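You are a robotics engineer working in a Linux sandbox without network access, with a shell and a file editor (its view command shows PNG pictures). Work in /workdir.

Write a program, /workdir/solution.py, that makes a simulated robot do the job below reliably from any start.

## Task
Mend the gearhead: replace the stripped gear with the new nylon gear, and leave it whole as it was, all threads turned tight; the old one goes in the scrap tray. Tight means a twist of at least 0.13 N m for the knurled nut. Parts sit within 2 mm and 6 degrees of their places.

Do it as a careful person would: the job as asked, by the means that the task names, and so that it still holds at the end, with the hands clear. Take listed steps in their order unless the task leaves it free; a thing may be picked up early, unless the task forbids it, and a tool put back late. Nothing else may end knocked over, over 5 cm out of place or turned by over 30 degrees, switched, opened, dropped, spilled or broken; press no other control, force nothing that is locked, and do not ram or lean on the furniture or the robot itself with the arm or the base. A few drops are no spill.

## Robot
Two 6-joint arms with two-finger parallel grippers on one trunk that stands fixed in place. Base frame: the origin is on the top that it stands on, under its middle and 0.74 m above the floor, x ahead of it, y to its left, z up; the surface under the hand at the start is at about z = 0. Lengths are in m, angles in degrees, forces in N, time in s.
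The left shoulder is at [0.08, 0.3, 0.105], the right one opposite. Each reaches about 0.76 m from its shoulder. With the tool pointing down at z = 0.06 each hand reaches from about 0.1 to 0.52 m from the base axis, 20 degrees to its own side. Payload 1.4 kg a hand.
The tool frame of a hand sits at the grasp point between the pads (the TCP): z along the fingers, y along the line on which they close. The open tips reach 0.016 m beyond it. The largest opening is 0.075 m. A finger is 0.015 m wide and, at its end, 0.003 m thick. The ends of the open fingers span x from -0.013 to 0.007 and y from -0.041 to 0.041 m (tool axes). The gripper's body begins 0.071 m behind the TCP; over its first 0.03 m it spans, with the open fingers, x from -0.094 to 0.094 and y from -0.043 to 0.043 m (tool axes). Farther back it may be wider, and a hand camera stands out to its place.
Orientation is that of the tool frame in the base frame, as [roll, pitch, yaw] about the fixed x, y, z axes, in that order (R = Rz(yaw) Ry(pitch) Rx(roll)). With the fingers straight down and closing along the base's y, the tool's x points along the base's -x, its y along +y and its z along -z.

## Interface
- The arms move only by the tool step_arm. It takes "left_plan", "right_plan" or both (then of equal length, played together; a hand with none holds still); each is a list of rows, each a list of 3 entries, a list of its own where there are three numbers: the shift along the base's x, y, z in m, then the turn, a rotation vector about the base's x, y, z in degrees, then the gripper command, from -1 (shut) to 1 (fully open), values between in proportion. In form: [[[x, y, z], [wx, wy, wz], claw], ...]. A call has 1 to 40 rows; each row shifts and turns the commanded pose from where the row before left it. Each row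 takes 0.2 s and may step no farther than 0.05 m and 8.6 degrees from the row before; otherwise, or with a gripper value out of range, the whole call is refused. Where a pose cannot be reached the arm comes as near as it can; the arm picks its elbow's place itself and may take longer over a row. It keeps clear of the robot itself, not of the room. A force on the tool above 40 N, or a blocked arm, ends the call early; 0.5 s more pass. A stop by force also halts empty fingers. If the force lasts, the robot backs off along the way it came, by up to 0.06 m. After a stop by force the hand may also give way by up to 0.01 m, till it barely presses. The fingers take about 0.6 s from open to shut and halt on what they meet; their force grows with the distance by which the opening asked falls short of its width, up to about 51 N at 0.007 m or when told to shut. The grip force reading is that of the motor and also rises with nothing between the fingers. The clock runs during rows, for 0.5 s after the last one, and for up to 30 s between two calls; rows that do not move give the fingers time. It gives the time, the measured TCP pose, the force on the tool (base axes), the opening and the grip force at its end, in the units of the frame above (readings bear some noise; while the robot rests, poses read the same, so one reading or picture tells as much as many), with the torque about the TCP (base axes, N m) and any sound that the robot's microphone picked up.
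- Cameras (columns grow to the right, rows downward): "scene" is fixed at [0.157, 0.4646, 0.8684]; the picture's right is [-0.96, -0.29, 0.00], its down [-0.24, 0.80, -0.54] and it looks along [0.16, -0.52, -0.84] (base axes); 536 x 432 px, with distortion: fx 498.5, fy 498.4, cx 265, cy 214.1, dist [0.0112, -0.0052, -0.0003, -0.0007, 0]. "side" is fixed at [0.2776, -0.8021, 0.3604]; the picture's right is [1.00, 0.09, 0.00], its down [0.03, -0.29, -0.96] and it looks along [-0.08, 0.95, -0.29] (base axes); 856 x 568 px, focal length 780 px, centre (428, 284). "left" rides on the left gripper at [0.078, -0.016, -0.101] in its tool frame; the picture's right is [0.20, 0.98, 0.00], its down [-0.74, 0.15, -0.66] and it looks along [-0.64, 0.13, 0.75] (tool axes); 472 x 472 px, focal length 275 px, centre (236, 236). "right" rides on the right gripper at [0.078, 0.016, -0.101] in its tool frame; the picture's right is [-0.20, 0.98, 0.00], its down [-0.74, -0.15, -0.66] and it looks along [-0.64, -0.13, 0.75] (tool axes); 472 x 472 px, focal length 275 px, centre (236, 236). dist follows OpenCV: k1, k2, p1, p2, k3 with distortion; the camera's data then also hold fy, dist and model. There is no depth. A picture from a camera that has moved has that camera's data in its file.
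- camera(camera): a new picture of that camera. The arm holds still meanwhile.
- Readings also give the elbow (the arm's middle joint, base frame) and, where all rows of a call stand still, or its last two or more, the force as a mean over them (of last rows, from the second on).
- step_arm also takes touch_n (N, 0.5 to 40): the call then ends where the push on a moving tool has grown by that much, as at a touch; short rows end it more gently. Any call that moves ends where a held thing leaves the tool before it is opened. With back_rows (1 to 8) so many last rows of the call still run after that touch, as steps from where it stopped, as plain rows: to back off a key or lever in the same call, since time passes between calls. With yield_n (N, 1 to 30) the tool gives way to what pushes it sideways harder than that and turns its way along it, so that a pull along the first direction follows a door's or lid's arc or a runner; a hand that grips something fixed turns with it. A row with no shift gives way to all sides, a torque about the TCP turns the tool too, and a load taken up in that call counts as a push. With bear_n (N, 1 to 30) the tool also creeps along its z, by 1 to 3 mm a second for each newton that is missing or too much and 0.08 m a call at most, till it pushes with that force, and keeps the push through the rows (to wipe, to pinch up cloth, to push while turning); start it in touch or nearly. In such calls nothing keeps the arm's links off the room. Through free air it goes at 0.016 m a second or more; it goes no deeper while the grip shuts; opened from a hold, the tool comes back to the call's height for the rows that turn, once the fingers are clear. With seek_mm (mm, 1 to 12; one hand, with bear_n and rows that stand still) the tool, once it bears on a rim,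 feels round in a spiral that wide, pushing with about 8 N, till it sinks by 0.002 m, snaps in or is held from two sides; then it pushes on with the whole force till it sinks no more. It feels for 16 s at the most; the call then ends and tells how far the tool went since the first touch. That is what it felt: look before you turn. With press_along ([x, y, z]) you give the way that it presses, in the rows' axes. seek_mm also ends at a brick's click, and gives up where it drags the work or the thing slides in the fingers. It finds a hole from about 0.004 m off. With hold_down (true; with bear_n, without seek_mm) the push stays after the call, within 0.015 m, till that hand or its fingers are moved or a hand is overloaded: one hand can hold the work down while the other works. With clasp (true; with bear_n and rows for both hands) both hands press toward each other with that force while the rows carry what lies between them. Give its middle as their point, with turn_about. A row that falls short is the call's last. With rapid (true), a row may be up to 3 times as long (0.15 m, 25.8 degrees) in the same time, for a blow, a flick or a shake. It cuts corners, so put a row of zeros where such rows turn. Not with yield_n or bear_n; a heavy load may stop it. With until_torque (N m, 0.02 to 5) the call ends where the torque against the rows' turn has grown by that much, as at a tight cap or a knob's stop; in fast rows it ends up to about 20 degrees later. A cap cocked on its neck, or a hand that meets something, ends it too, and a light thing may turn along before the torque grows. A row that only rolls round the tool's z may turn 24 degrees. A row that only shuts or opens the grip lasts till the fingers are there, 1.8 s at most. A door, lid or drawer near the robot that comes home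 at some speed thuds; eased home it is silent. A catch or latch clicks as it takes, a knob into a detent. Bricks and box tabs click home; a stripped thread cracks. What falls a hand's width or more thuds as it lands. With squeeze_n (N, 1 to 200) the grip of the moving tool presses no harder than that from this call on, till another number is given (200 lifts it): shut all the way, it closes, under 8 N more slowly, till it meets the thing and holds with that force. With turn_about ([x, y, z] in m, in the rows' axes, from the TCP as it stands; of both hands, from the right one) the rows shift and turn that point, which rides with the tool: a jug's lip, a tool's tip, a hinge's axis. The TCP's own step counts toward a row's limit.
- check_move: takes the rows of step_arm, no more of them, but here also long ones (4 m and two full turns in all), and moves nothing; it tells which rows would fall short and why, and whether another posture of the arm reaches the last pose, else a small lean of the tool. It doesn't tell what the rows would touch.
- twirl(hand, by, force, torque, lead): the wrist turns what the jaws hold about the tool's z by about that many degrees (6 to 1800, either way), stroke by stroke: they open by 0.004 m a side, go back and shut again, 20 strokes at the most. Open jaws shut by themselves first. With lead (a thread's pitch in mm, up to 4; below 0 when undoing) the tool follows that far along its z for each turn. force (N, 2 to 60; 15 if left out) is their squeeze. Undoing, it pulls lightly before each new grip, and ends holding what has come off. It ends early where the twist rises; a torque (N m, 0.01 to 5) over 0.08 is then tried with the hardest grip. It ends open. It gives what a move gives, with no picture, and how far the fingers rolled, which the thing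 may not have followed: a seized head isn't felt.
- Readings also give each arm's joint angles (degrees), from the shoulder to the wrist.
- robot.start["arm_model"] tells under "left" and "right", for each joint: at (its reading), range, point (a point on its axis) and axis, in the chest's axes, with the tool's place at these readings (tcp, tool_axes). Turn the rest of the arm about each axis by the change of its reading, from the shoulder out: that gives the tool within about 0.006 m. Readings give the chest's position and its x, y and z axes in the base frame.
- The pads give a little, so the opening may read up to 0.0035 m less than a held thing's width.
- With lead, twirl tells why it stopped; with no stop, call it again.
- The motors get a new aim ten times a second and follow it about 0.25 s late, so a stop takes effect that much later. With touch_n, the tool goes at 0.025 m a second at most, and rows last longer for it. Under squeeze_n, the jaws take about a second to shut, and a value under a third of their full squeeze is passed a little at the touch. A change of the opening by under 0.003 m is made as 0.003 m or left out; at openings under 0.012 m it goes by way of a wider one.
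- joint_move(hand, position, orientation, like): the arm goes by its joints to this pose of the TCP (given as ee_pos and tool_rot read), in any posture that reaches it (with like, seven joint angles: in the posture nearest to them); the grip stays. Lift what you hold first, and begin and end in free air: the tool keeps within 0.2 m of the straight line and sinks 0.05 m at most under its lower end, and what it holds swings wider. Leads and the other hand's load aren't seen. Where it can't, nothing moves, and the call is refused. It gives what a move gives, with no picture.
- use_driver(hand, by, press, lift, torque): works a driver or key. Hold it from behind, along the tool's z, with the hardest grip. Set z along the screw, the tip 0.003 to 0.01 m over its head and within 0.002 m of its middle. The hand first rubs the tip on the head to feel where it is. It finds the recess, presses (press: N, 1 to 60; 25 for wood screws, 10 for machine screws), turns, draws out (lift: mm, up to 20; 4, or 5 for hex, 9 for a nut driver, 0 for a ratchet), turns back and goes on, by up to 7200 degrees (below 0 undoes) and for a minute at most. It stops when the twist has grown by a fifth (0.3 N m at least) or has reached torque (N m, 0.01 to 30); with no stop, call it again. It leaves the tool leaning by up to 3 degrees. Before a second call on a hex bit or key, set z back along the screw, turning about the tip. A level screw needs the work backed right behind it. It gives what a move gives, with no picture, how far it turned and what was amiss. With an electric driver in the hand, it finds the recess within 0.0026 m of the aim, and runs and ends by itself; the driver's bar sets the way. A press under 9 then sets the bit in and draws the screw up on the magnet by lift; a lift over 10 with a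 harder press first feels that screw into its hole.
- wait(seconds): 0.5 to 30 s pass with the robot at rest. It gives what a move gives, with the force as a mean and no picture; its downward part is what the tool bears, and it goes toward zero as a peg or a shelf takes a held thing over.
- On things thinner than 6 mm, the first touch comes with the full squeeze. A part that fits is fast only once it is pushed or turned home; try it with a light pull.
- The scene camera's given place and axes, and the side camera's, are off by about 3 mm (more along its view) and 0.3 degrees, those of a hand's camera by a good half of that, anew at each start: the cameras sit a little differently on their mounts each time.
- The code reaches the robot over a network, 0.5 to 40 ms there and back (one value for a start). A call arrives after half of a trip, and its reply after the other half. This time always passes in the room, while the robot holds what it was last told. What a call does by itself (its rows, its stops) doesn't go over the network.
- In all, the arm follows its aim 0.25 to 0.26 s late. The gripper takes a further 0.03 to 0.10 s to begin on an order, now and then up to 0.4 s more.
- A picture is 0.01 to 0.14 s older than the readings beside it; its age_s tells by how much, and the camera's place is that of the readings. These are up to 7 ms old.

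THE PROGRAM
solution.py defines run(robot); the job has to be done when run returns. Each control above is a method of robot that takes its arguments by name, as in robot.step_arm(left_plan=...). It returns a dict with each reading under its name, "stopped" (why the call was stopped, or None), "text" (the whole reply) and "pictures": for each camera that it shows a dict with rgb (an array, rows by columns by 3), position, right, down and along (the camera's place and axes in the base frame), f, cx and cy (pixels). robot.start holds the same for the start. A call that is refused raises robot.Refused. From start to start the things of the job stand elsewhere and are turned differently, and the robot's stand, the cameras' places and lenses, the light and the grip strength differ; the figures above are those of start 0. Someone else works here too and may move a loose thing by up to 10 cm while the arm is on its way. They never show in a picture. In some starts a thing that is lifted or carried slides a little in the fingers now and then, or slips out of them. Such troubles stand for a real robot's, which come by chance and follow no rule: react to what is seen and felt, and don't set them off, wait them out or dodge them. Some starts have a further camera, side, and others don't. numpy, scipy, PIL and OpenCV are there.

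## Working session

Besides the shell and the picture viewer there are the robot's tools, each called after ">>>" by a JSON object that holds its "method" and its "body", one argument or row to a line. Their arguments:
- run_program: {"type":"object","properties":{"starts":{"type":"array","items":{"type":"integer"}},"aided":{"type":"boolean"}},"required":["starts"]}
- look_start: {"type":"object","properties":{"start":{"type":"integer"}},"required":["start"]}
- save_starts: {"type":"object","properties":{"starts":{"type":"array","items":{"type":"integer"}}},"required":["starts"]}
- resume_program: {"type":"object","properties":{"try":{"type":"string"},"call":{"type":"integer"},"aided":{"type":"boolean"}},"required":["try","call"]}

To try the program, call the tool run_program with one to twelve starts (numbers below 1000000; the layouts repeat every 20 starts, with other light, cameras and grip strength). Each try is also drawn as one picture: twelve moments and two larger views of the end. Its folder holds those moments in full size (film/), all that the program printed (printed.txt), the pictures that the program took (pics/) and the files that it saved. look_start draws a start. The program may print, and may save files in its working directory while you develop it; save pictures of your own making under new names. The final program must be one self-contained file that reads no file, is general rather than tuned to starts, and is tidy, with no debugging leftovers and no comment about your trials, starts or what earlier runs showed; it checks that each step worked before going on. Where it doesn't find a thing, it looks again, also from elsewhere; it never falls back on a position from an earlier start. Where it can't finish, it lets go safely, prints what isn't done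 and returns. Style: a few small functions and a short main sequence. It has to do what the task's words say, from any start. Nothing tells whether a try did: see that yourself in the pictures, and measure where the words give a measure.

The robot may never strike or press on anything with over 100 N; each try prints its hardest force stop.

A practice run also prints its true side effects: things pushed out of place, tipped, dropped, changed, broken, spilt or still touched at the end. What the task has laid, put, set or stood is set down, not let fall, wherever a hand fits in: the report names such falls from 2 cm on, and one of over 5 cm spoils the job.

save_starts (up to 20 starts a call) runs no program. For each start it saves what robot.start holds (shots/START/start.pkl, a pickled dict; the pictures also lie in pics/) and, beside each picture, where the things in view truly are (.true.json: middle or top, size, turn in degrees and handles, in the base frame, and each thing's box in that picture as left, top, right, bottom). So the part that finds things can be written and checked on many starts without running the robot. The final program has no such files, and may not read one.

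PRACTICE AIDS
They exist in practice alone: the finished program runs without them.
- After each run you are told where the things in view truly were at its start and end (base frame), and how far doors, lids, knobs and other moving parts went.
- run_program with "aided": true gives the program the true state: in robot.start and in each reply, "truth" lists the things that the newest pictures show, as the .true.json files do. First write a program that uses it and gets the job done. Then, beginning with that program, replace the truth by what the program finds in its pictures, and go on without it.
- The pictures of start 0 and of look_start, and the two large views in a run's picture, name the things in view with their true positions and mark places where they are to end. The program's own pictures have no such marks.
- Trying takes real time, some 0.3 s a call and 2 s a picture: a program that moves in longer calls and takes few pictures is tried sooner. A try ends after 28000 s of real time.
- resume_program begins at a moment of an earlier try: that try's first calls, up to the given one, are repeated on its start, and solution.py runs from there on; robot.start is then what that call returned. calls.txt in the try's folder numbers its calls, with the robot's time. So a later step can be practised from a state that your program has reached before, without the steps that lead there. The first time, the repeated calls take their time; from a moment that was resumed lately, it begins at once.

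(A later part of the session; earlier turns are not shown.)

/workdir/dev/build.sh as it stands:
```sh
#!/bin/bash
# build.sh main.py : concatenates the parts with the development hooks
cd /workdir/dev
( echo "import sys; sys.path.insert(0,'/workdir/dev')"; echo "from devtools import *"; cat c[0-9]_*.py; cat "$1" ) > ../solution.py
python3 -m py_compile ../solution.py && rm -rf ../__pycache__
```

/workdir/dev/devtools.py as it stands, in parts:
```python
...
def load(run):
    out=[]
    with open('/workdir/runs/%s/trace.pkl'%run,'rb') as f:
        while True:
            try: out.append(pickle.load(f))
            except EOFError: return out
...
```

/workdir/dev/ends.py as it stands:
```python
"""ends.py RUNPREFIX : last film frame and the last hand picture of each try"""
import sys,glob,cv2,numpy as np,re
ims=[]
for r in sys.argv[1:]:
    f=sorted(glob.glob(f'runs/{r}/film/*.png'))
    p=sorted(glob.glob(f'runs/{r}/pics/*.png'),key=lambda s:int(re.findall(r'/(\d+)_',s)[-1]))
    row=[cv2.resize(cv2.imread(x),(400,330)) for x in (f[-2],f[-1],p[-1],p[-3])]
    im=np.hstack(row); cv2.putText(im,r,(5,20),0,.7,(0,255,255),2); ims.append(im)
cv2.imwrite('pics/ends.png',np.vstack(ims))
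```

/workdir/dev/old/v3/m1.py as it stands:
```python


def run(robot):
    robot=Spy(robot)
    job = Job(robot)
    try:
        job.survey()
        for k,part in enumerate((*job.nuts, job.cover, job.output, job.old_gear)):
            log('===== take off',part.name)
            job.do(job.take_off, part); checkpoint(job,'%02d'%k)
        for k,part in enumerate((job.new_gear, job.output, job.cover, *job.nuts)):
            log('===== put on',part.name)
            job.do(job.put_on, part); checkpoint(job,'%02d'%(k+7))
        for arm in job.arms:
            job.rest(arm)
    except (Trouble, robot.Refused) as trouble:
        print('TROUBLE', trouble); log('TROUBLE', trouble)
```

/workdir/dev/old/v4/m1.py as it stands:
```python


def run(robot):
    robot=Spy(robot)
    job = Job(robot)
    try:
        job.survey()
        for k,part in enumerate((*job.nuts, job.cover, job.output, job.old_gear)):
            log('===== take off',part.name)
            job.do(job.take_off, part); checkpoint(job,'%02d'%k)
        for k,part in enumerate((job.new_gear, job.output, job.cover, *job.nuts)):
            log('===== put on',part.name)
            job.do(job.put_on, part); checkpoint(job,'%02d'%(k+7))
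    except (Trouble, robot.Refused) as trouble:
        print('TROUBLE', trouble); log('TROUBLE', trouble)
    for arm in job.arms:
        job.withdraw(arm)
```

>>> {"method": "run_program", "body": {
  "starts": [223,224,225,226,227,228,229,230,231,232,233,234]
}}

```text
start 223: the program ran to its end; ended at 929 s after 723 calls; force stops 0; side effects: none; picture: runs/038_start223/film.png
truly, at the start (base frame, m): gearhead cover middle [0.22, -0.13, 0.041], turned -90.0 degrees; new nylon gear middle [0.3, -0.22, 0.008], turned -164.0 degrees; output gear middle [0.22, -0.16, 0.051], turned -90.0 degrees; knurled nut middle [0.2, -0.071, 0.06], turned -90.0 degrees; knurled nut middle [0.24, -0.071, 0.06], turned -90.0 degrees; knurled nut middle [0.2, -0.189, 0.06], turned -90.0 degrees; knurled nut middle [0.239, -0.189, 0.06], turned -90.0 degrees; scrap top [0.245, 0.064, 0.004], turned -121.0 degrees; parts tray middle [0.29, -0.46, 0.01], turned -90.0 degrees; scrap tray middle [0.245, 0.064, 0.018], turned -121.0 degrees; gearhead leaflet middle [0.512, -0.017, 0.133], turned -78.0 degrees; taped stock carton middle [0.595, -0.58, 0.055], turned -94.0 degrees
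truly, at the end (base frame, m): gearhead cover middle [0.22, -0.13, 0.041], turned -90.0 degrees; brass gear middle [0.22, -0.101, 0.031], turned -90.0 degrees; new nylon gear middle [0.22, -0.129, 0.039], turned -104.0 degrees; output gear middle [0.22, -0.16, 0.051], turned -97.0 degrees; knurled nut middle [0.201, -0.071, 0.059], turned 90.0 degrees; knurled nut middle [0.24, -0.071, 0.059], turned 91.0 degrees; knurled nut middle [0.2, -0.189, 0.059], turned -151.0 degrees; knurled nut middle [0.24, -0.189, 0.059], turned 83.0 degrees; stripped gear middle [0.244, 0.064, 0.012], turned -60.0 degrees; scrap top [0.245, 0.064, 0.004], turned -121.0 degrees; parts tray middle [0.29, -0.46, 0.01], turned -90.0 degrees; scrap tray middle [0.245, 0.064, 0.018], turned -121.0 degrees; gearhead leaflet middle [0.512, -0.017, 0.133], turned -78.0 degrees; taped stock carton middle [0.595, -0.58, 0.055], turned -94.0 degrees
The nut has slipped from the fingers; trying again

start 224: the program ran to its end; ended at 480 s after 342 calls; force stops 0; side effects: none; picture: runs/038_start224/film.png
truly, at the start (base frame, m): gearhead cover middle [0.27, 0.02, 0.041], turned -90.0 degrees; new nylon gear middle [0.093, 0.002, 0.008], turned 99.0 degrees; output gear middle [0.27, -0.01, 0.051], turned -90.0 degrees; knurled nut middle [0.25, 0.079, 0.06], turned -90.0 degrees; knurled nut middle [0.29, 0.079, 0.06], turned -90.0 degrees; knurled nut middle [0.25, -0.039, 0.06], turned -90.0 degrees; knurled nut middle [0.289, -0.039, 0.06], turned -90.0 degrees; scrap top [0.38, 0.342, 0.004], turned -61.0 degrees; scrap tray middle [0.38, 0.342, 0.018], turned -61.0 degrees; parts tray middle [0.34, -0.31, 0.01], turned -90.0 degrees; taped stock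 carton middle [0.645, -0.43, 0.055], turned -94.0 degrees; gearhead leaflet middle [0.573, -0.016, 0.133], turned -79.0 degrees
truly, at the end (base frame, m): gearhead cover middle [0.165, -0.011, 0.017], turned -90.0 degrees; brass gear middle [0.27, 0.049, 0.031], turned -90.0 degrees; new nylon gear middle [0.093, 0.002, 0.008], turned 99.0 degrees; output gear middle [0.31, -0.132, 0.026], turned -150.0 degrees; knurled nut middle [0.236, 0.163, 0.007], turned 115.0 degrees; knurled nut middle [0.188, 0.124, 0.007], turned 36.0 degrees; knurled nut middle [0.206, -0.117, 0.007], turned 84.0 degrees; knurled nut middle [0.252, -0.125, 0.007], turned 48.0 degrees; stripped gear middle [0.378, 0.341, 0.012], turned -45.0 degrees; scrap top [0.38, 0.342, 0.004], turned -61.0 degrees; scrap tray middle [0.38, 0.342, 0.018], turned -61.0 degrees; parts tray middle [0.34, -0.31, 0.01], turned -90.0 degrees
The right hand was stopped on its way; trying again
The right hand was stopped on its way; trying again
The right hand was stopped on its way; trying again
The right hand was stopped on its way; trying again
The right hand was stopped on its way; trying again
The right hand was stopped on its way; trying again
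Stopped: the new gear keeps going wrong. Not done: put on the new gear, put on the output gear, put on the cover, put on the nut, put on the nut, put on the nut, put on the nut.
The right hand is not clear yet: the right hand was stopped on its way
The right hand is not clear yet: the right hand was stopped on its way
The right hand is not clear yet: the right hand was stopped on its way

start 225: the program ran to its end; ended at 948 s after 729 calls; force stops 0; side effects: none; picture: runs/038_start225/film.png
truly, at the start (base frame, m): gearhead cover middle [0.32, -0.13, 0.041], turned -90.0 degrees; new nylon gear middle [0.301, -0.271, 0.008], turned -166.0 degrees; output gear middle [0.32, -0.16, 0.051], turned -90.0 degrees; knurled nut middle [0.3, -0.071, 0.06], turned -90.0 degrees; knurled nut middle [0.34, -0.071, 0.06], turned -90.0 degrees; knurled nut middle [0.3, -0.189, 0.06], turned -90.0 degrees; knurled nut middle [0.339, -0.189, 0.06], turned -90.0 degrees; scrap top [0.426, 0.135, 0.004], turned -74.0 degrees; scrap tray middle [0.426, 0.135, 0.018], turned -74.0 degrees; gearhead leaflet middle [0.563, -0.184, 0.133], turned -93.0 degrees; parts tray middle [0.39, -0.46, 0.01], turned -90.0 degrees; taped stock carton middle [0.695, -0.58, 0.055], turned -94.0 degrees
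truly, at the end (base frame, m): gearhead cover middle [0.32, -0.13, 0.041], turned -90.0 degrees; new nylon gear middle [0.32, -0.13, 0.039], turned -76.0 degrees; output gear middle [0.32, -0.16, 0.051], turned -83.0 degrees; knurled nut middle [0.3, -0.071, 0.059], turned 93.0 degrees; knurled nut middle [0.339, -0.071, 0.059], turned 89.0 degrees; knurled nut middle [0.301, -0.189, 0.059], turned 103.0 degrees; knurled nut middle [0.339, -0.189, 0.059], turned 91.0 degrees; stripped gear middle [0.429, 0.134, 0.012], turned -46.0 degrees; scrap top [0.426, 0.135, 0.004], turned -74.0 degrees; parts tray middle [0.39, -0.46, 0.01], turned -90.0 degrees; scrap tray middle [0.426, 0.135, 0.018], turned -74.0 degrees; gearhead leaflet middle [0.563, -0.184, 0.133], turned -93.0 degrees

start 226: the program ran to its end; ended at 899 s after 692 calls; force stops 0; side effects: none; picture: runs/038_start226/film.png
truly, at the start (base frame, m): gearhead cover middle [0.22, -0.13, 0.041], turned -90.0 degrees; new nylon gear middle [0.218, -0.327, 0.008], turned -65.0 degrees; output gear middle [0.22, -0.16, 0.051], turned -90.0 degrees; knurled nut middle [0.2, -0.071, 0.06], turned -90.0 degrees; knurled nut middle [0.24, -0.071, 0.06], turned -90.0 degrees; knurled nut middle [0.2, -0.189, 0.06], turned -90.0 degrees; knurled nut middle [0.239, -0.189, 0.06], turned -90.0 degrees; scrap top [0.227, 0.215, 0.004], turned -109.0 degrees; gearhead leaflet middle [0.467, -0.133, 0.133], turned -74.0 degrees; scrap tray middle [0.227, 0.215, 0.018], turned -109.0 degrees; parts tray middle [0.29, -0.46, 0.01], turned -90.0 degrees; taped stock carton middle [0.595, -0.58, 0.055], turned -94.0 degrees
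truly, at the end (base frame, m): gearhead cover middle [0.22, -0.13, 0.041], turned -90.0 degrees; new nylon gear middle [0.22, -0.129, 0.039], turned -21.0 degrees; output gear middle [0.22, -0.16, 0.051], turned -120.0 degrees; knurled nut middle [0.2, -0.071, 0.059], turned 168.0 degrees; knurled nut middle [0.24, -0.071, 0.059], turned -64.0 degrees; knurled nut middle [0.201, -0.189, 0.059], turned 76.0 degrees; knurled nut middle [0.24, -0.189, 0.059], turned 82.0 degrees; stripped gear middle [0.226, 0.217, 0.012], turned -80.0 degrees; scrap top [0.227, 0.215, 0.004], turned -109.0 degrees; scrap tray middle [0.227, 0.215, 0.018], turned -109.0 degrees; parts tray middle [0.29, -0.46, 0.01], turned -90.0 degrees; gearhead leaflet middle [0.467, -0.133, 0.133], turned -74.0 degrees; taped stock carton middle [0.595, -0.58, 0.055], turned -94.0 degrees

start 227: the program ran to its end; ended at 932 s after 738 calls; force stops 0; side effects: none; picture: runs/038_start227/film.png
truly, at the start (base frame, m): gearhead cover middle [0.32, -0.08, 0.041], turned -90.0 degrees; new nylon gear middle [0.152, -0.1, 0.008], turned 56.0 degrees; output gear middle [0.32, -0.11, 0.051], turned -90.0 degrees; knurled nut middle [0.3, -0.021, 0.06], turned -90.0 degrees; knurled nut middle [0.34, -0.021, 0.06], turned -90.0 degrees; knurled nut middle [0.3, -0.139, 0.06], turned -90.0 degrees; knurled nut middle [0.339, -0.139, 0.06], turned -90.0 degrees; scrap top [0.428, 0.192, 0.004], turned -107.0 degrees; scrap tray middle [0.428, 0.192, 0.018], turned -107.0 degrees; parts tray middle [0.39, -0.41, 0.01], turned -90.0 degrees; gearhead leaflet middle [0.647, -0.122, 0.133], turned -86.0 degrees; taped stock carton middle [0.695, -0.53, 0.055], turned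 -94.0 degrees
truly, at the end (base frame, m): gearhead cover middle [0.32, -0.08, 0.041], turned -90.0 degrees; new nylon gear middle [0.32, -0.079, 0.039], turned 76.0 degrees; knurled nut middle [0.301, -0.021, 0.059], turned 95.0 degrees; stripped gear middle [0.426, 0.191, 0.012], turned -36.0 degrees; scrap top [0.428, 0.193, 0.004], turned -107.0 degrees; parts tray middle [0.39, -0.41, 0.01], turned -90.0 degrees; scrap tray middle [0.428, 0.193, 0.018], turned -107.0 degrees; gearhead leaflet middle [0.647, -0.122, 0.133], turned -86.0 degrees

start 228: the program ran to its end; ended at 1020 s after 818 calls; force stops 0; side effects: none; picture: runs/038_start228/film.png
truly, at the start (base frame, m): gearhead cover middle [0.32, -0.08, 0.041], turned -90.0 degrees; new nylon gear middle [0.329, -0.218, 0.008], turned -51.0 degrees; output gear middle [0.32, -0.11, 0.051], turned -90.0 degrees; knurled nut middle [0.3, -0.021, 0.06], turned -90.0 degrees; knurled nut middle [0.34, -0.021, 0.06], turned -90.0 degrees; knurled nut middle [0.3, -0.139, 0.06], turned -90.0 degrees; knurled nut middle [0.339, -0.139, 0.06], turned -90.0 degrees; scrap tray middle [0.284, 0.259, 0.018], turned -63.0 degrees; parts tray middle [0.39, -0.41, 0.01], turned -90.0 degrees; gearhead leaflet middle [0.583, -0.034, 0.133], turned -80.0 degrees; taped stock carton middle [0.695, -0.53, 0.055], turned -94.0 degrees
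truly, at the end (base frame, m): gearhead cover middle [0.32, -0.081, 0.041], turned -90.0 degrees; new nylon gear middle [0.32, -0.079, 0.039], turned 7.0 degrees; output gear middle [0.32, -0.11, 0.051], turned -93.0 degrees; knurled nut middle [0.301, -0.021, 0.059], turned 95.0 degrees; knurled nut middle [0.339, -0.021, 0.059], turned 93.0 degrees; knurled nut middle [0.3, -0.139, 0.059], turned 87.0 degrees; knurled nut middle [0.34, -0.139, 0.059], turned 126.0 degrees; stripped gear middle [0.28, 0.262, 0.012], turned -50.0 degrees; scrap top [0.284, 0.259, 0.004], turned -63.0 degrees; scrap tray middle [0.284, 0.259, 0.018], turned -63.0 degrees; parts tray middle [0.39, -0.41, 0.01], turned -90.0 degrees; gearhead leaflet middle [0.583, -0.034, 0.133], turned -80.0 degrees

start 229: the program ran to its end; ended at 930 s after 724 calls; force stops 0; side effects: none; picture: runs/038_start229/film.png
truly, at the start (base frame, m): gearhead cover middle [0.32, -0.08, 0.041], turned -90.0 degrees; new nylon gear middle [0.194, -0.077, 0.008], turned 61.0 degrees; output gear middle [0.32, -0.11, 0.051], turned -90.0 degrees; knurled nut middle [0.3, -0.021, 0.06], turned -90.0 degrees; knurled nut middle [0.34, -0.021, 0.06], turned -90.0 degrees; knurled nut middle [0.3, -0.139, 0.06], turned -90.0 degrees; knurled nut middle [0.339, -0.139, 0.06], turned -90.0 degrees; scrap top [0.272, 0.265, 0.004], turned -94.0 degrees; parts tray middle [0.39, -0.41, 0.01], turned -90.0 degrees; scrap tray middle [0.272, 0.265, 0.018], turned -94.0 degrees; gearhead leaflet middle [0.569, -0.093, 0.133], turned -101.0 degrees; taped stock carton middle [0.695, -0.53, 0.055], turned -94.0 degrees
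truly, at the end (base frame, m): gearhead cover middle [0.32, -0.08, 0.041], turned -90.0 degrees; new nylon gear middle [0.32, -0.08, 0.039], turned 104.0 degrees; output gear middle [0.32, -0.11, 0.051], turned -96.0 degrees; knurled nut middle [0.3, -0.021, 0.059], turned 94.0 degrees; knurled nut middle [0.34, -0.021, 0.059], turned 80.0 degrees; knurled nut middle [0.3, -0.139, 0.059], turned 84.0 degrees; knurled nut middle [0.339, -0.139, 0.059], turned 86.0 degrees; stripped gear middle [0.272, 0.266, 0.012], turned -50.0 degrees; scrap top [0.272, 0.265, 0.004], turned -94.0 degrees; scrap tray middle [0.272, 0.265, 0.018], turned -94.0 degrees; parts tray middle [0.39, -0.41, 0.01], turned -90.0 degrees; gearhead leaflet middle [0.569, -0.093, 0.133], turned -101.0 degrees

start 230: the program ran to its end; ended at 945 s after 749 calls; force stops 0; side effects: none; picture: runs/038_start230/film.png
truly, at the start (base frame, m): gearhead cover middle [0.27, 0.02, 0.041], turned -90.0 degrees; new nylon gear middle [0.106, -0.013, 0.008], turned -119.0 degrees; output gear middle [0.27, -0.01, 0.051], turned -90.0 degrees; knurled nut middle [0.25, 0.079, 0.06], turned -90.0 degrees; knurled nut middle [0.29, 0.079, 0.06], turned -90.0 degrees; knurled nut middle [0.25, -0.039, 0.06], turned -90.0 degrees; knurled nut middle [0.289, -0.039, 0.06], turned -90.0 degrees; scrap top [0.248, 0.26, 0.004], turned -101.0 degrees; parts tray middle [0.34, -0.31, 0.01], turned -90.0 degrees; scrap tray middle [0.248, 0.26, 0.018], turned -101.0 degrees; gearhead leaflet middle [0.531, 0.13, 0.133], turned -86.0 degrees; taped stock carton middle [0.645, -0.43, 0.055], turned -94.0 degrees
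truly, at the end (base frame, m): gearhead cover middle [0.27, 0.02, 0.041], turned -90.0 degrees; new nylon gear middle [0.27, 0.021, 0.039], turned -104.0 degrees; output gear middle [0.27, -0.01, 0.051], turned -97.0 degrees; knurled nut middle [0.251, 0.079, 0.059], turned 90.0 degrees; knurled nut middle [0.29, 0.079, 0.059], turned 93.0 degrees; knurled nut middle [0.251, -0.039, 0.059], turned 33.0 degrees; knurled nut middle [0.29, -0.039, 0.059], turned 96.0 degrees; stripped gear middle [0.249, 0.259, 0.012], turned -24.0 degrees; scrap top [0.248, 0.26, 0.004], turned -101.0 degrees; scrap tray middle [0.248, 0.26, 0.018], turned -101.0 degrees; parts tray middle [0.34, -0.31, 0.01], turned -90.0 degrees; gearhead leaflet middle [0.531, 0.13, 0.133], turned -86.0 degrees; taped stock carton middle [0.645, -0.43, 0.055], turned -94.0 degrees

start 231: the program ran to its end; ended at 478 s after 337 calls; force stops 0; side effects: none; picture: runs/038_start231/film.png
truly, at the start (base frame, m): gearhead cover middle [0.22, -0.13, 0.041], turned -90.0 degrees; new nylon gear middle [0.237, -0.266, 0.008], turned 138.0 degrees; output gear middle [0.22, -0.16, 0.051], turned -90.0 degrees; knurled nut middle [0.2, -0.071, 0.06], turned -90.0 degrees; knurled nut middle [0.24, -0.071, 0.06], turned -90.0 degrees; knurled nut middle [0.2, -0.189, 0.06], turned -90.0 degrees; knurled nut middle [0.239, -0.189, 0.06], turned -90.0 degrees; scrap top [0.278, 0.099, 0.004], turned -105.0 degrees; gearhead leaflet middle [0.532, -0.149, 0.133], turned -100.0 degrees; parts tray middle [0.29, -0.46, 0.01], turned -90.0 degrees; scrap tray middle [0.278, 0.099, 0.018], turned -105.0 degrees; taped stock carton middle [0.595, -0.58, 0.055], turned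 -94.0 degrees
truly, at the end (base frame, m): gearhead cover middle [0.114, -0.079, 0.017], turned -90.0 degrees; brass gear middle [0.22, -0.101, 0.031], turned -90.0 degrees; new nylon gear middle [0.164, -0.272, 0.008], turned 126.0 degrees; output gear middle [0.348, -0.261, 0.026], turned 135.0 degrees; knurled nut middle [0.284, -0.326, 0.007], turned 22.0 degrees; knurled nut middle [0.298, -0.184, 0.007], turned 58.0 degrees; knurled nut middle [0.292, -0.279, 0.007], turned 29.0 degrees; knurled nut middle [0.299, -0.231, 0.007], turned 53.0 degrees; stripped gear middle [0.277, 0.102, 0.012], turned -64.0 degrees; scrap top [0.278, 0.099, 0.004], turned -105.0 degrees; parts tray middle [0.29, -0.46, 0.01], turned -90.0 degrees; scrap tray middle [0.278, 0.099, 0.018], turned -105.0 degrees; gearhead leaflet middle [0.532, -0.149, 0.133], turned -100.0 degrees; taped stock carton middle [0.595, -0.58, 0.055], turned -94.0 degrees
Stopped: the right hand cannot reach [ 0.17  -0.272  0.125]. Not done: put on the new gear, put on the output gear, put on the cover, put on the nut, put on the nut, put on the nut, put on the nut.

start 232: the program ran to its end; ended at 958 s after 769 calls; force stops 0; side effects: none; picture: runs/038_start232/film.png
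truly, at the start (base frame, m): gearhead cover middle [0.32, -0.03, 0.041], turned -90.0 degrees; new nylon gear middle [0.286, -0.212, 0.008], turned 52.0 degrees; output gear middle [0.32, -0.06, 0.051], turned -90.0 degrees; knurled nut middle [0.3, 0.029, 0.06], turned -90.0 degrees; knurled nut middle [0.34, 0.029, 0.06], turned -90.0 degrees; knurled nut middle [0.3, -0.089, 0.06], turned -90.0 degrees; knurled nut middle [0.339, -0.089, 0.06], turned -90.0 degrees; scrap top [0.308, 0.207, 0.004], turned -91.0 degrees; parts tray middle [0.39, -0.36, 0.01], turned -90.0 degrees; scrap tray middle [0.308, 0.207, 0.018], turned -91.0 degrees; gearhead leaflet middle [0.624, -0.072, 0.133], turned -85.0 degrees; taped stock carton middle [0.695, -0.48, 0.055], turned -94.0 degrees
truly, at the end (base frame, m): gearhead cover middle [0.32, -0.03, 0.041], turned -90.0 degrees; new nylon gear middle [0.32, -0.03, 0.039], turned 131.0 degrees; output gear middle [0.32, -0.06, 0.051], turned -95.0 degrees; knurled nut middle [0.301, 0.029, 0.059], turned 96.0 degrees; knurled nut middle [0.339, 0.029, 0.059], turned 91.0 degrees; knurled nut middle [0.301, -0.089, 0.059], turned 129.0 degrees; knurled nut middle [0.34, -0.089, 0.059], turned 91.0 degrees; stripped gear middle [0.307, 0.206, 0.012], turned -95.0 degrees; scrap top [0.308, 0.207, 0.004], turned -91.0 degrees; scrap tray middle [0.308, 0.207, 0.018], turned -91.0 degrees; parts tray middle [0.39, -0.36, 0.01], turned -90.0 degrees; gearhead leaflet middle [0.624, -0.072, 0.133], turned -85.0 degrees

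start 233: the program ran to its end; ended at 951 s after 722 calls; force stops 0; side effects: none; picture: runs/038_start233/film.png
truly, at the start (base frame, m): gearhead cover middle [0.27, -0.13, 0.041], turned -90.0 degrees; new nylon gear middle [0.255, -0.001, 0.008], turned 113.0 degrees; output gear middle [0.27, -0.16, 0.051], turned -90.0 degrees; knurled nut middle [0.25, -0.071, 0.06], turned -90.0 degrees; knurled nut middle [0.29, -0.071, 0.06], turned -90.0 degrees; knurled nut middle [0.25, -0.189, 0.06], turned -90.0 degrees; knurled nut middle [0.289, -0.189, 0.06], turned -90.0 degrees; scrap top [0.252, 0.145, 0.004], turned -71.0 degrees; parts tray middle [0.34, -0.46, 0.01], turned -90.0 degrees; scrap tray middle [0.252, 0.145, 0.018], turned -71.0 degrees; gearhead leaflet middle [0.529, -0.003, 0.133], turned -77.0 degrees; taped stock carton middle [0.645, -0.58, 0.055], turned -94.0 degrees
truly, at the end (base frame, m): gearhead cover middle [0.27, -0.13, 0.041], turned -90.0 degrees; brass gear middle [0.27, -0.101, 0.031], turned -90.0 degrees; new nylon gear middle [0.27, -0.129, 0.039], turned 132.0 degrees; output gear middle [0.27, -0.16, 0.051], turned -95.0 degrees; knurled nut middle [0.251, -0.071, 0.059], turned 89.0 degrees; knurled nut middle [0.29, -0.071, 0.059], turned 118.0 degrees; knurled nut middle [0.251, -0.189, 0.059], turned 84.0 degrees; knurled nut middle [0.29, -0.189, 0.059], turned 106.0 degrees; stripped gear middle [0.253, 0.145, 0.012], turned -25.0 degrees; scrap top [0.252, 0.145, 0.004], turned -71.0 degrees; parts tray middle [0.34, -0.46, 0.01], turned -90.0 degrees; scrap tray middle [0.252, 0.145, 0.018], turned -71.0 degrees; gearhead leaflet middle [0.529, -0.003, 0.133], turned -77.0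 degrees

start 234: the program ran to its end; ended at 929 s after 716 calls; force stops 0; side effects: none; picture: runs/038_start234/film.png
truly, at the start (base frame, m): gearhead cover middle [0.27, -0.13, 0.041], turned -90.0 degrees; new nylon gear middle [0.17, -0.179, 0.008], turned -168.0 degrees; output gear middle [0.27, -0.16, 0.051], turned -90.0 degrees; knurled nut middle [0.25, -0.071, 0.06], turned -90.0 degrees; knurled nut middle [0.29, -0.071, 0.06], turned -90.0 degrees; knurled nut middle [0.25, -0.189, 0.06], turned -90.0 degrees; knurled nut middle [0.289, -0.189, 0.06], turned -90.0 degrees; scrap top [0.287, 0.218, 0.004], turned -115.0 degrees; scrap tray middle [0.287, 0.218, 0.018], turned -115.0 degrees; gearhead leaflet middle [0.532, -0.102, 0.133], turned -104.0 degrees; parts tray middle [0.34, -0.46, 0.01], turned -90.0 degrees; taped stock carton middle [0.645, -0.58, 0.055], turned -94.0 degrees
truly, at the end (base frame, m): gearhead cover middle [0.27, -0.13, 0.041], turned -90.0 degrees; new nylon gear middle [0.27, -0.129, 0.039], turned -76.0 degrees; output gear middle [0.27, -0.16, 0.051], turned -109.0 degrees; knurled nut middle [0.25, -0.071, 0.059], turned -167.0 degrees; knurled nut middle [0.289, -0.071, 0.059], turned 125.0 degrees; knurled nut middle [0.251, -0.189, 0.059], turned 88.0 degrees; knurled nut middle [0.289, -0.189, 0.059], turned 94.0 degrees; stripped gear middle [0.284, 0.217, 0.012], turned -29.0 degrees; scrap top [0.287, 0.218, 0.004], turned -115.0 degrees; scrap tray middle [0.287, 0.218, 0.018], turned -115.0 degrees; parts tray middle [0.34, -0.46, 0.01], turned -90.0 degrees; gearhead leaflet middle [0.532, -0.102, 0.133], turned -104.0 degrees
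```

View /workdir/runs/038_start224/film.png

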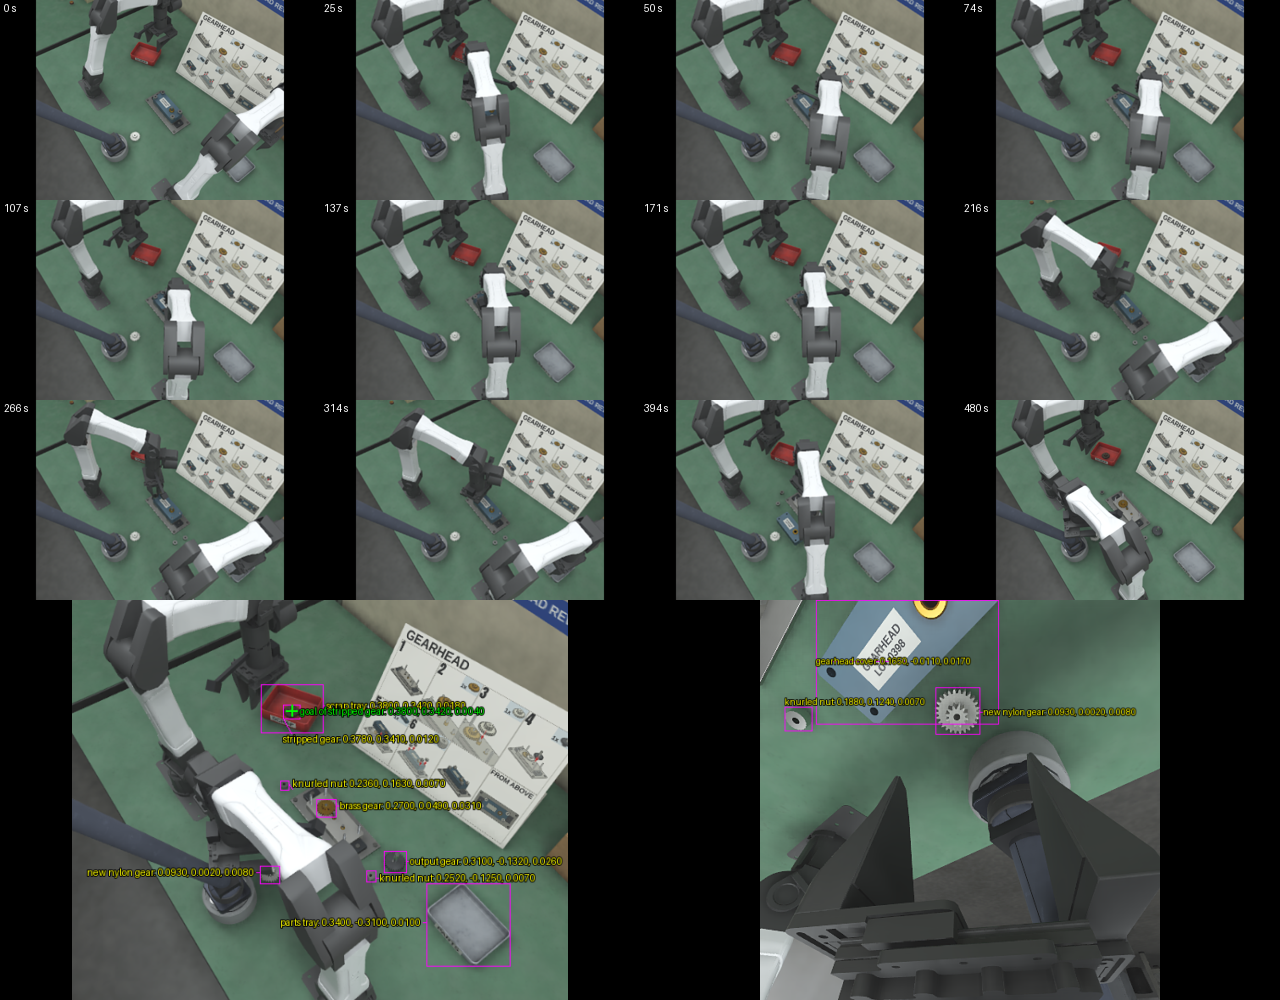

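View /workdir/runs/038_start231/film.png

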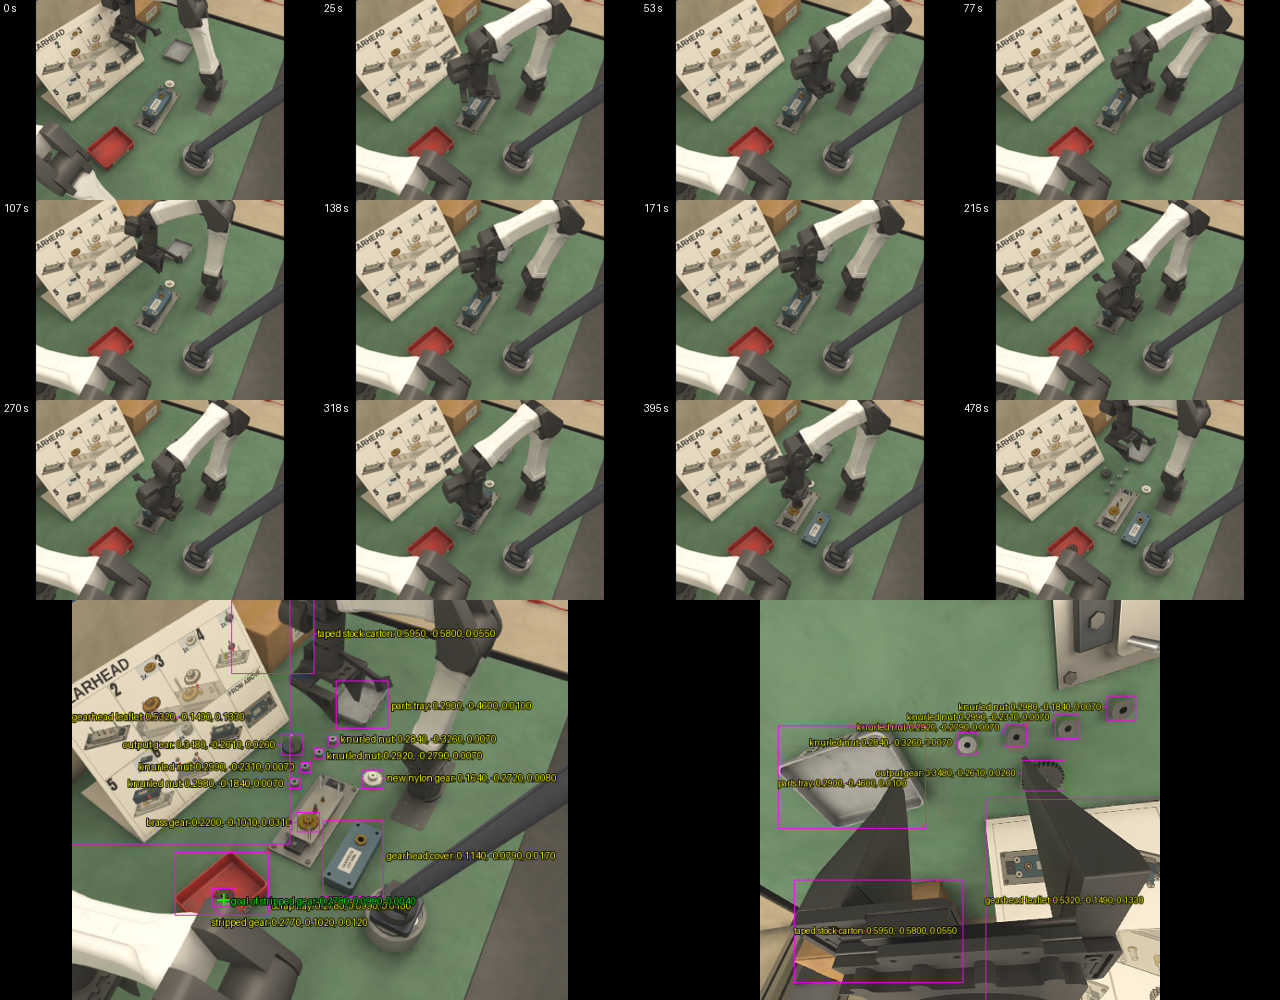

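```bash
cd /workdir; ls runs/038_start224 ; tail -32 runs/038_start224/calls.txt | cut -c1-420; echo; tail -12 runs/038_start231/calls.txt | cut -c1-420
```

```text
calls.txt
film
film.png
pics
printed.txt
solution.py
311 450.3 s step_arm
312 451.1 s step_arm
313 451.8 s step_arm
314 453.1 s step_arm
315 454.4 s step_arm
316 454.4 s camera
317 456.2 s step_arm
318 459.5 s step_arm
319 459.5 s camera
320 461.1 s step_arm
321 461.8 s step_arm
322 462.9 s step_arm
323 464.7 s step_arm
324 464.7 s camera
325 466.1 s step_arm
326 466.8 s step_arm
327 468.1 s step_arm
328 469.8 s step_arm
329 469.8 s camera
330 471.3 s step_arm
331 472.1 s step_arm
332 472.8 s step_arm
333 473.5 s step_arm
334 474.2 s step_arm
335 474.9 s step_arm
336 475.6 s step_arm
337 476.3 s step_arm
338 477.0 s step_arm
339 477.7 s step_arm
340 478.4 s step_arm
341 479.2 s step_arm
342 479.9 s step_arm

326 464.9 s step_arm
327 464.9 s camera
328 466.5 s step_arm
329 466.5 s camera
330 468.1 s step_arm
331 468.1 s camera
332 469.8 s step_arm
333 469.8 s camera
334 471.4 s step_arm
335 471.4 s camera
336 475.7 s step_arm
337 478.1 s step_arm
```

```bash
cd /workdir; cat dev/m1.py; bash dev/build.sh m1.py; python3 dev/ends.py 038_start223 038_start225 038_start226 038_start227 038_start228 038_start229 038_start230 038_start232 038_start233 038_start234
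```

```text
_run = run
def run(robot): _run(Spy(robot))
```

>>> {"method": "run_program", "body": {
  "starts": [224,231]
}}

```text
start 224: the program ran to its end; ended at 983 s after 789 calls; force stops 0; side effects: none; picture: runs/039_start224/film.png
truly, at the start (base frame, m): gearhead cover middle [0.27, 0.02, 0.041], turned -90.0 degrees; new nylon gear middle [0.093, 0.002, 0.008], turned 99.0 degrees; output gear middle [0.27, -0.01, 0.051], turned -90.0 degrees; knurled nut middle [0.25, 0.079, 0.06], turned -90.0 degrees; knurled nut middle [0.29, 0.079, 0.06], turned -90.0 degrees; knurled nut middle [0.25, -0.039, 0.06], turned -90.0 degrees; knurled nut middle [0.289, -0.039, 0.06], turned -90.0 degrees; scrap top [0.38, 0.342, 0.004], turned -61.0 degrees; scrap tray middle [0.38, 0.342, 0.018], turned -61.0 degrees; parts tray middle [0.34, -0.31, 0.01], turned -90.0 degrees; taped stock carton middle [0.645, -0.43, 0.055], turned -94.0 degrees; gearhead leaflet middle [0.573, -0.016, 0.133], turned -79.0 degrees
truly, at the end (base frame, m): gearhead cover middle [0.27, 0.02, 0.041], turned -90.0 degrees; new nylon gear middle [0.27, 0.02, 0.039], turned -132.0 degrees; output gear middle [0.27, -0.01, 0.051], turned -98.0 degrees; knurled nut middle [0.251, 0.079, 0.059], turned 90.0 degrees; knurled nut middle [0.29, 0.079, 0.059], turned 92.0 degrees; knurled nut middle [0.251, -0.039, 0.059], turned 92.0 degrees; knurled nut middle [0.29, -0.039, 0.059], turned 92.0 degrees; stripped gear middle [0.382, 0.341, 0.012], turned -45.0 degrees; scrap top [0.38, 0.342, 0.004], turned -61.0 degrees; parts tray middle [0.34, -0.31, 0.01], turned -90.0 degrees; scrap tray middle [0.38, 0.342, 0.018], turned -61.0 degrees;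 taped stock carton middle [0.645, -0.43, 0.055], turned -94.0 degrees; gearhead leaflet middle [0.573, -0.016, 0.133], turned -79.0 degrees

start 231: the program ran to its end; ended at 997 s after 790 calls; force stops 0; side effects: none; picture: runs/039_start231/film.png
truly, at the start (base frame, m): gearhead cover middle [0.22, -0.13, 0.041], turned -90.0 degrees; new nylon gear middle [0.237, -0.266, 0.008], turned 138.0 degrees; output gear middle [0.22, -0.16, 0.051], turned -90.0 degrees; knurled nut middle [0.2, -0.071, 0.06], turned -90.0 degrees; knurled nut middle [0.24, -0.071, 0.06], turned -90.0 degrees; knurled nut middle [0.2, -0.189, 0.06], turned -90.0 degrees; knurled nut middle [0.239, -0.189, 0.06], turned -90.0 degrees; scrap top [0.278, 0.099, 0.004], turned -105.0 degrees; gearhead leaflet middle [0.532, -0.149, 0.133], turned -100.0 degrees; parts tray middle [0.29, -0.46, 0.01], turned -90.0 degrees; scrap tray middle [0.278, 0.099, 0.018], turned -105.0 degrees; taped stock carton middle [0.595, -0.58, 0.055], turned -94.0 degrees
truly, at the end (base frame, m): gearhead cover middle [0.22, -0.13, 0.041], turned -90.0 degrees; brass gear middle [0.22, -0.101, 0.031], turned -90.0 degrees; new nylon gear middle [0.22, -0.13, 0.039], turned -145.0 degrees; output gear middle [0.22, -0.16, 0.051], turned 178.0 degrees; knurled nut middle [0.2, -0.071, 0.059], turned 82.0 degrees; knurled nut middle [0.239, -0.071, 0.059], turned 95.0 degrees; knurled nut middle [0.2, -0.189, 0.059], turned 72.0 degrees; knurled nut middle [0.239, -0.189, 0.059], turned 76.0 degrees; stripped gear middle [0.278, 0.099, 0.012], turned -60.0 degrees; scrap top [0.278, 0.099, 0.004], turned -105.0 degrees; parts tray middle [0.29, -0.46, 0.01], turned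 -90.0 degrees; scrap tray middle [0.278, 0.099, 0.018], turned -105.0 degrees; gearhead leaflet middle [0.532, -0.149, 0.133], turned -100.0 degrees; taped stock carton middle [0.595, -0.58, 0.055], turned -94.0 degrees
The output gear has slipped from the fingers; trying again
The right hand was stopped on its way; trying again
```

```bash
cd /workdir; ls runs/038_start224/pics | tail -16; ls runs/038_start231/pics | tail -30; python3 - <<'E'
import json,glob,numpy as np
for run in ('038_start224','038_start231'):
    fs=sorted(glob.glob(f'runs/{run}/pics/*.json'))[-14:]
    for f in fs:
        d=json.load(open(f))
        print(f.split('/')[-1], {k:(np.round(v,3).tolist() if k in('position','right','down','along') else v) for k,v in d.items() if k in('position','right','down','along')})
E
grep -n "stopped\|MISHAP\|out of reach" runs/039_start231/log.txt | cut -c1-500
```

```text
333_left.json
333_left.png
335_left.json
335_left.png
341_left.json
341_left.png
343_left.json
343_left.png
355_left.json
355_left.png
358_right.json
358_right.png
364_right.json
364_right.png
369_right.json
369_right.png
313_right.json
313_right.png
320_right.json
320_right.png
323_right.json
323_right.png
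335_left.json
335_left.png
337_left.json
337_left.png
345_left.json
345_left.png
347_left.json
347_left.png
359_left.json
359_left.png
362_right.json
362_right.png
365_right.json
365_right.png
367_right.json
367_right.png
369_right.json
369_right.png
371_right.json
371_right.png
373_right.json
373_right.png
375_right.json
375_right.png
298_right.json {'position': [0.255, -0.09, 0.17], 'right': [-0.971, 0.239, 0.014], 'down': [0.192, 0.743, 0.641], 'along': [0.143, 0.625, -0.767]}
301_right.json {'position': [0.235, -0.156, 0.176], 'right': [-0.284, 0.959, -0.006], 'down': [0.742, 0.224, 0.632], 'along': [0.607, 0.175, -0.775]}
312_right.json {'position': [0.233, -0.059, 0.227], 'right': [-0.877, 0.48, 0.007], 'down': [0.362, 0.652, 0.666], 'along': [0.315, 0.587, -0.746]}
314_right.json {'position': [0.237, -0.052, 0.187], 'right': [-0.878, 0.479, 0.007], 'down': [0.373, 0.676, 0.636], 'along': [0.3, 0.561, -0.772]}
319_right.json {'position': [0.235, -0.053, 0.159], 'right': [-0.878, 0.478, 0.006], 'down': [0.37, 0.673, 0.641], 'along': [0.302, 0.565, -0.768]}
322_right.json {'position': [0.079, -0.01, 0.177], 'right': [-0.974, 0.227, 0.002], 'down': [0.175, 0.743, 0.646], 'along': [0.145, 0.63, -0.763]}
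333_left.json {'position': [0.024, 0.11, 0.227], 'right': [0.316, 0.948, 0.027], 'down': [0.727, -0.26, 0.636], 'along': [0.61, -0.181, -0.771]}
335_left.json {'position': [0.027, 0.105, 0.157], 'right': [0.32, 0.947, 0.022], 'down': [0.724, -0.26, 0.639], 'along': [0.611, -0.188, -0.769]}
341_left.json {'position': [0.027, 0.106, 0.126], 'right': [0.315, 0.949, 0.03], 'down': [0.722, -0.26, 0.641], 'along': [0.616, -0.18, -0.767]}
343_left.json {'position': [0.311, 0.32, 0.226], 'right': [-0.334, 0.942, 0.012], 'down': [0.739, 0.254, 0.624], 'along': [0.585, 0.217, -0.781]}
355_left.json {'position': [0.306, 0.326, 0.224], 'right': [-0.2, 0.98, 0.0], 'down': [0.766, 0.157, 0.623], 'along': [0.61, 0.125, -0.782]}
358_right.json {'position': [0.167, -0.14, 0.225], 'right': [-0.168, -0.986, 0.021], 'down': [-0.74, 0.14, 0.658], 'along': [-0.652, 0.095, -0.753]}
364_right.json {'position': [0.175, -0.131, 0.22], 'right': [-0.186, -0.982, -0.046], 'down': [-0.702, 0.1, 0.705], 'along': [-0.688, 0.164, -0.708]}
369_right.json {'position': [0.173, -0.137, 0.218], 'right': [-0.183, -0.981, -0.064], 'down': [-0.695, 0.083, 0.714], 'along': [-0.695, 0.175, -0.697]}
320_right.json {'position': [0.187, -0.204, 0.16], 'right': [-0.874, 0.485, 0.017], 'down': [0.391, 0.684, 0.616], 'along': [0.288, 0.545, -0.788]}
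323_right.json {'position': [0.129, -0.042, 0.177], 'right': [-0.877, 0.48, -0.001], 'down': [0.373, 0.683, 0.627], 'along': [0.302, 0.55, -0.779]}
335_left.json {'position': [0.123, 0.096, 0.226], 'right': [0.904, 0.428, -0.027], 'down': [0.328, -0.649, 0.687], 'along': [0.276, -0.629, -0.726]}
337_left.json {'position': [0.123, 0.102, 0.149], 'right': [0.903, 0.428, -0.023], 'down': [0.326, -0.651, 0.686], 'along': [0.279, -0.627, -0.728]}
345_left.json {'position': [0.123, 0.099, 0.122], 'right': [0.901, 0.433, -0.022], 'down': [0.329, -0.65, 0.685], 'along': [0.282, -0.624, -0.728]}
347_left.json {'position': [0.206, 0.135, 0.22], 'right': [0.539, 0.842, -0.026], 'down': [0.626, -0.379, 0.681], 'along': [0.564, -0.384, -0.732]}
359_left.json {'position': [0.216, 0.147, 0.221], 'right': [0.625, 0.78, -0.019], 'down': [0.584, -0.452, 0.674], 'along': [0.517, -0.432, -0.738]}
362_right.json {'position': [0.204, -0.194, 0.225], 'right': [0.85, 0.525, -0.045], 'down': [0.426, -0.636, 0.644], 'along': [0.309, -0.566, -0.764]}
365_right.json {'position': [0.163, -0.25, 0.16], 'right': [0.19, 0.981, -0.03], 'down': [0.785, -0.133, 0.606], 'along': [0.59, -0.138, -0.795]}
367_right.json {'position': [0.222, -0.184, 0.224], 'right': [0.988, -0.15, -0.049], 'down': [-0.08, -0.742, 0.666], 'along': [-0.136, -0.653, -0.745]}
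369_right.json {'position': [0.154, -0.2, 0.227], 'right': [0.757, 0.651, -0.058], 'down': [0.534, -0.566, 0.628], 'along': [0.376, -0.506, -0.776]}
371_right.json {'position': [0.09, -0.272, 0.229], 'right': [-0.014, 1.0, -0.018], 'down': [0.785, 0.022, 0.62], 'along': [0.62, -0.005, -0.785]}
373_right.json {'position': [0.152, -0.326, 0.23], 'right': [-0.769, 0.639, 0.027], 'down': [0.518, 0.597, 0.613], 'along': [0.375, 0.485, -0.79]}
375_right.json {'position': [0.221, -0.344, 0.226], 'right': [-0.982, -0.185, 0.047], 'down': [-0.112, 0.759, 0.642], 'along': [-0.154, 0.625, -0.766]}
425:259 step r n23 d[ 126.4 -132.5  -14.5] w[  -5.7   -1.6 -149.8] g0.0  -> t393/1068 [ 263.4 -212.2  120.6] F [-1.0, -0.4, -0.4] Mz 0.0 o0.0 gf45 stopped in row 9 (right hand): the held thing left the tool; the commanded pose is now the measured one stopped in row 9 (right hand): the held thing left the tool; the commanded pose is now the measured one
426:  # MISHAP the output gear has slipped from the fingers
501:  # MISHAP the right hand was stopped on its way
```

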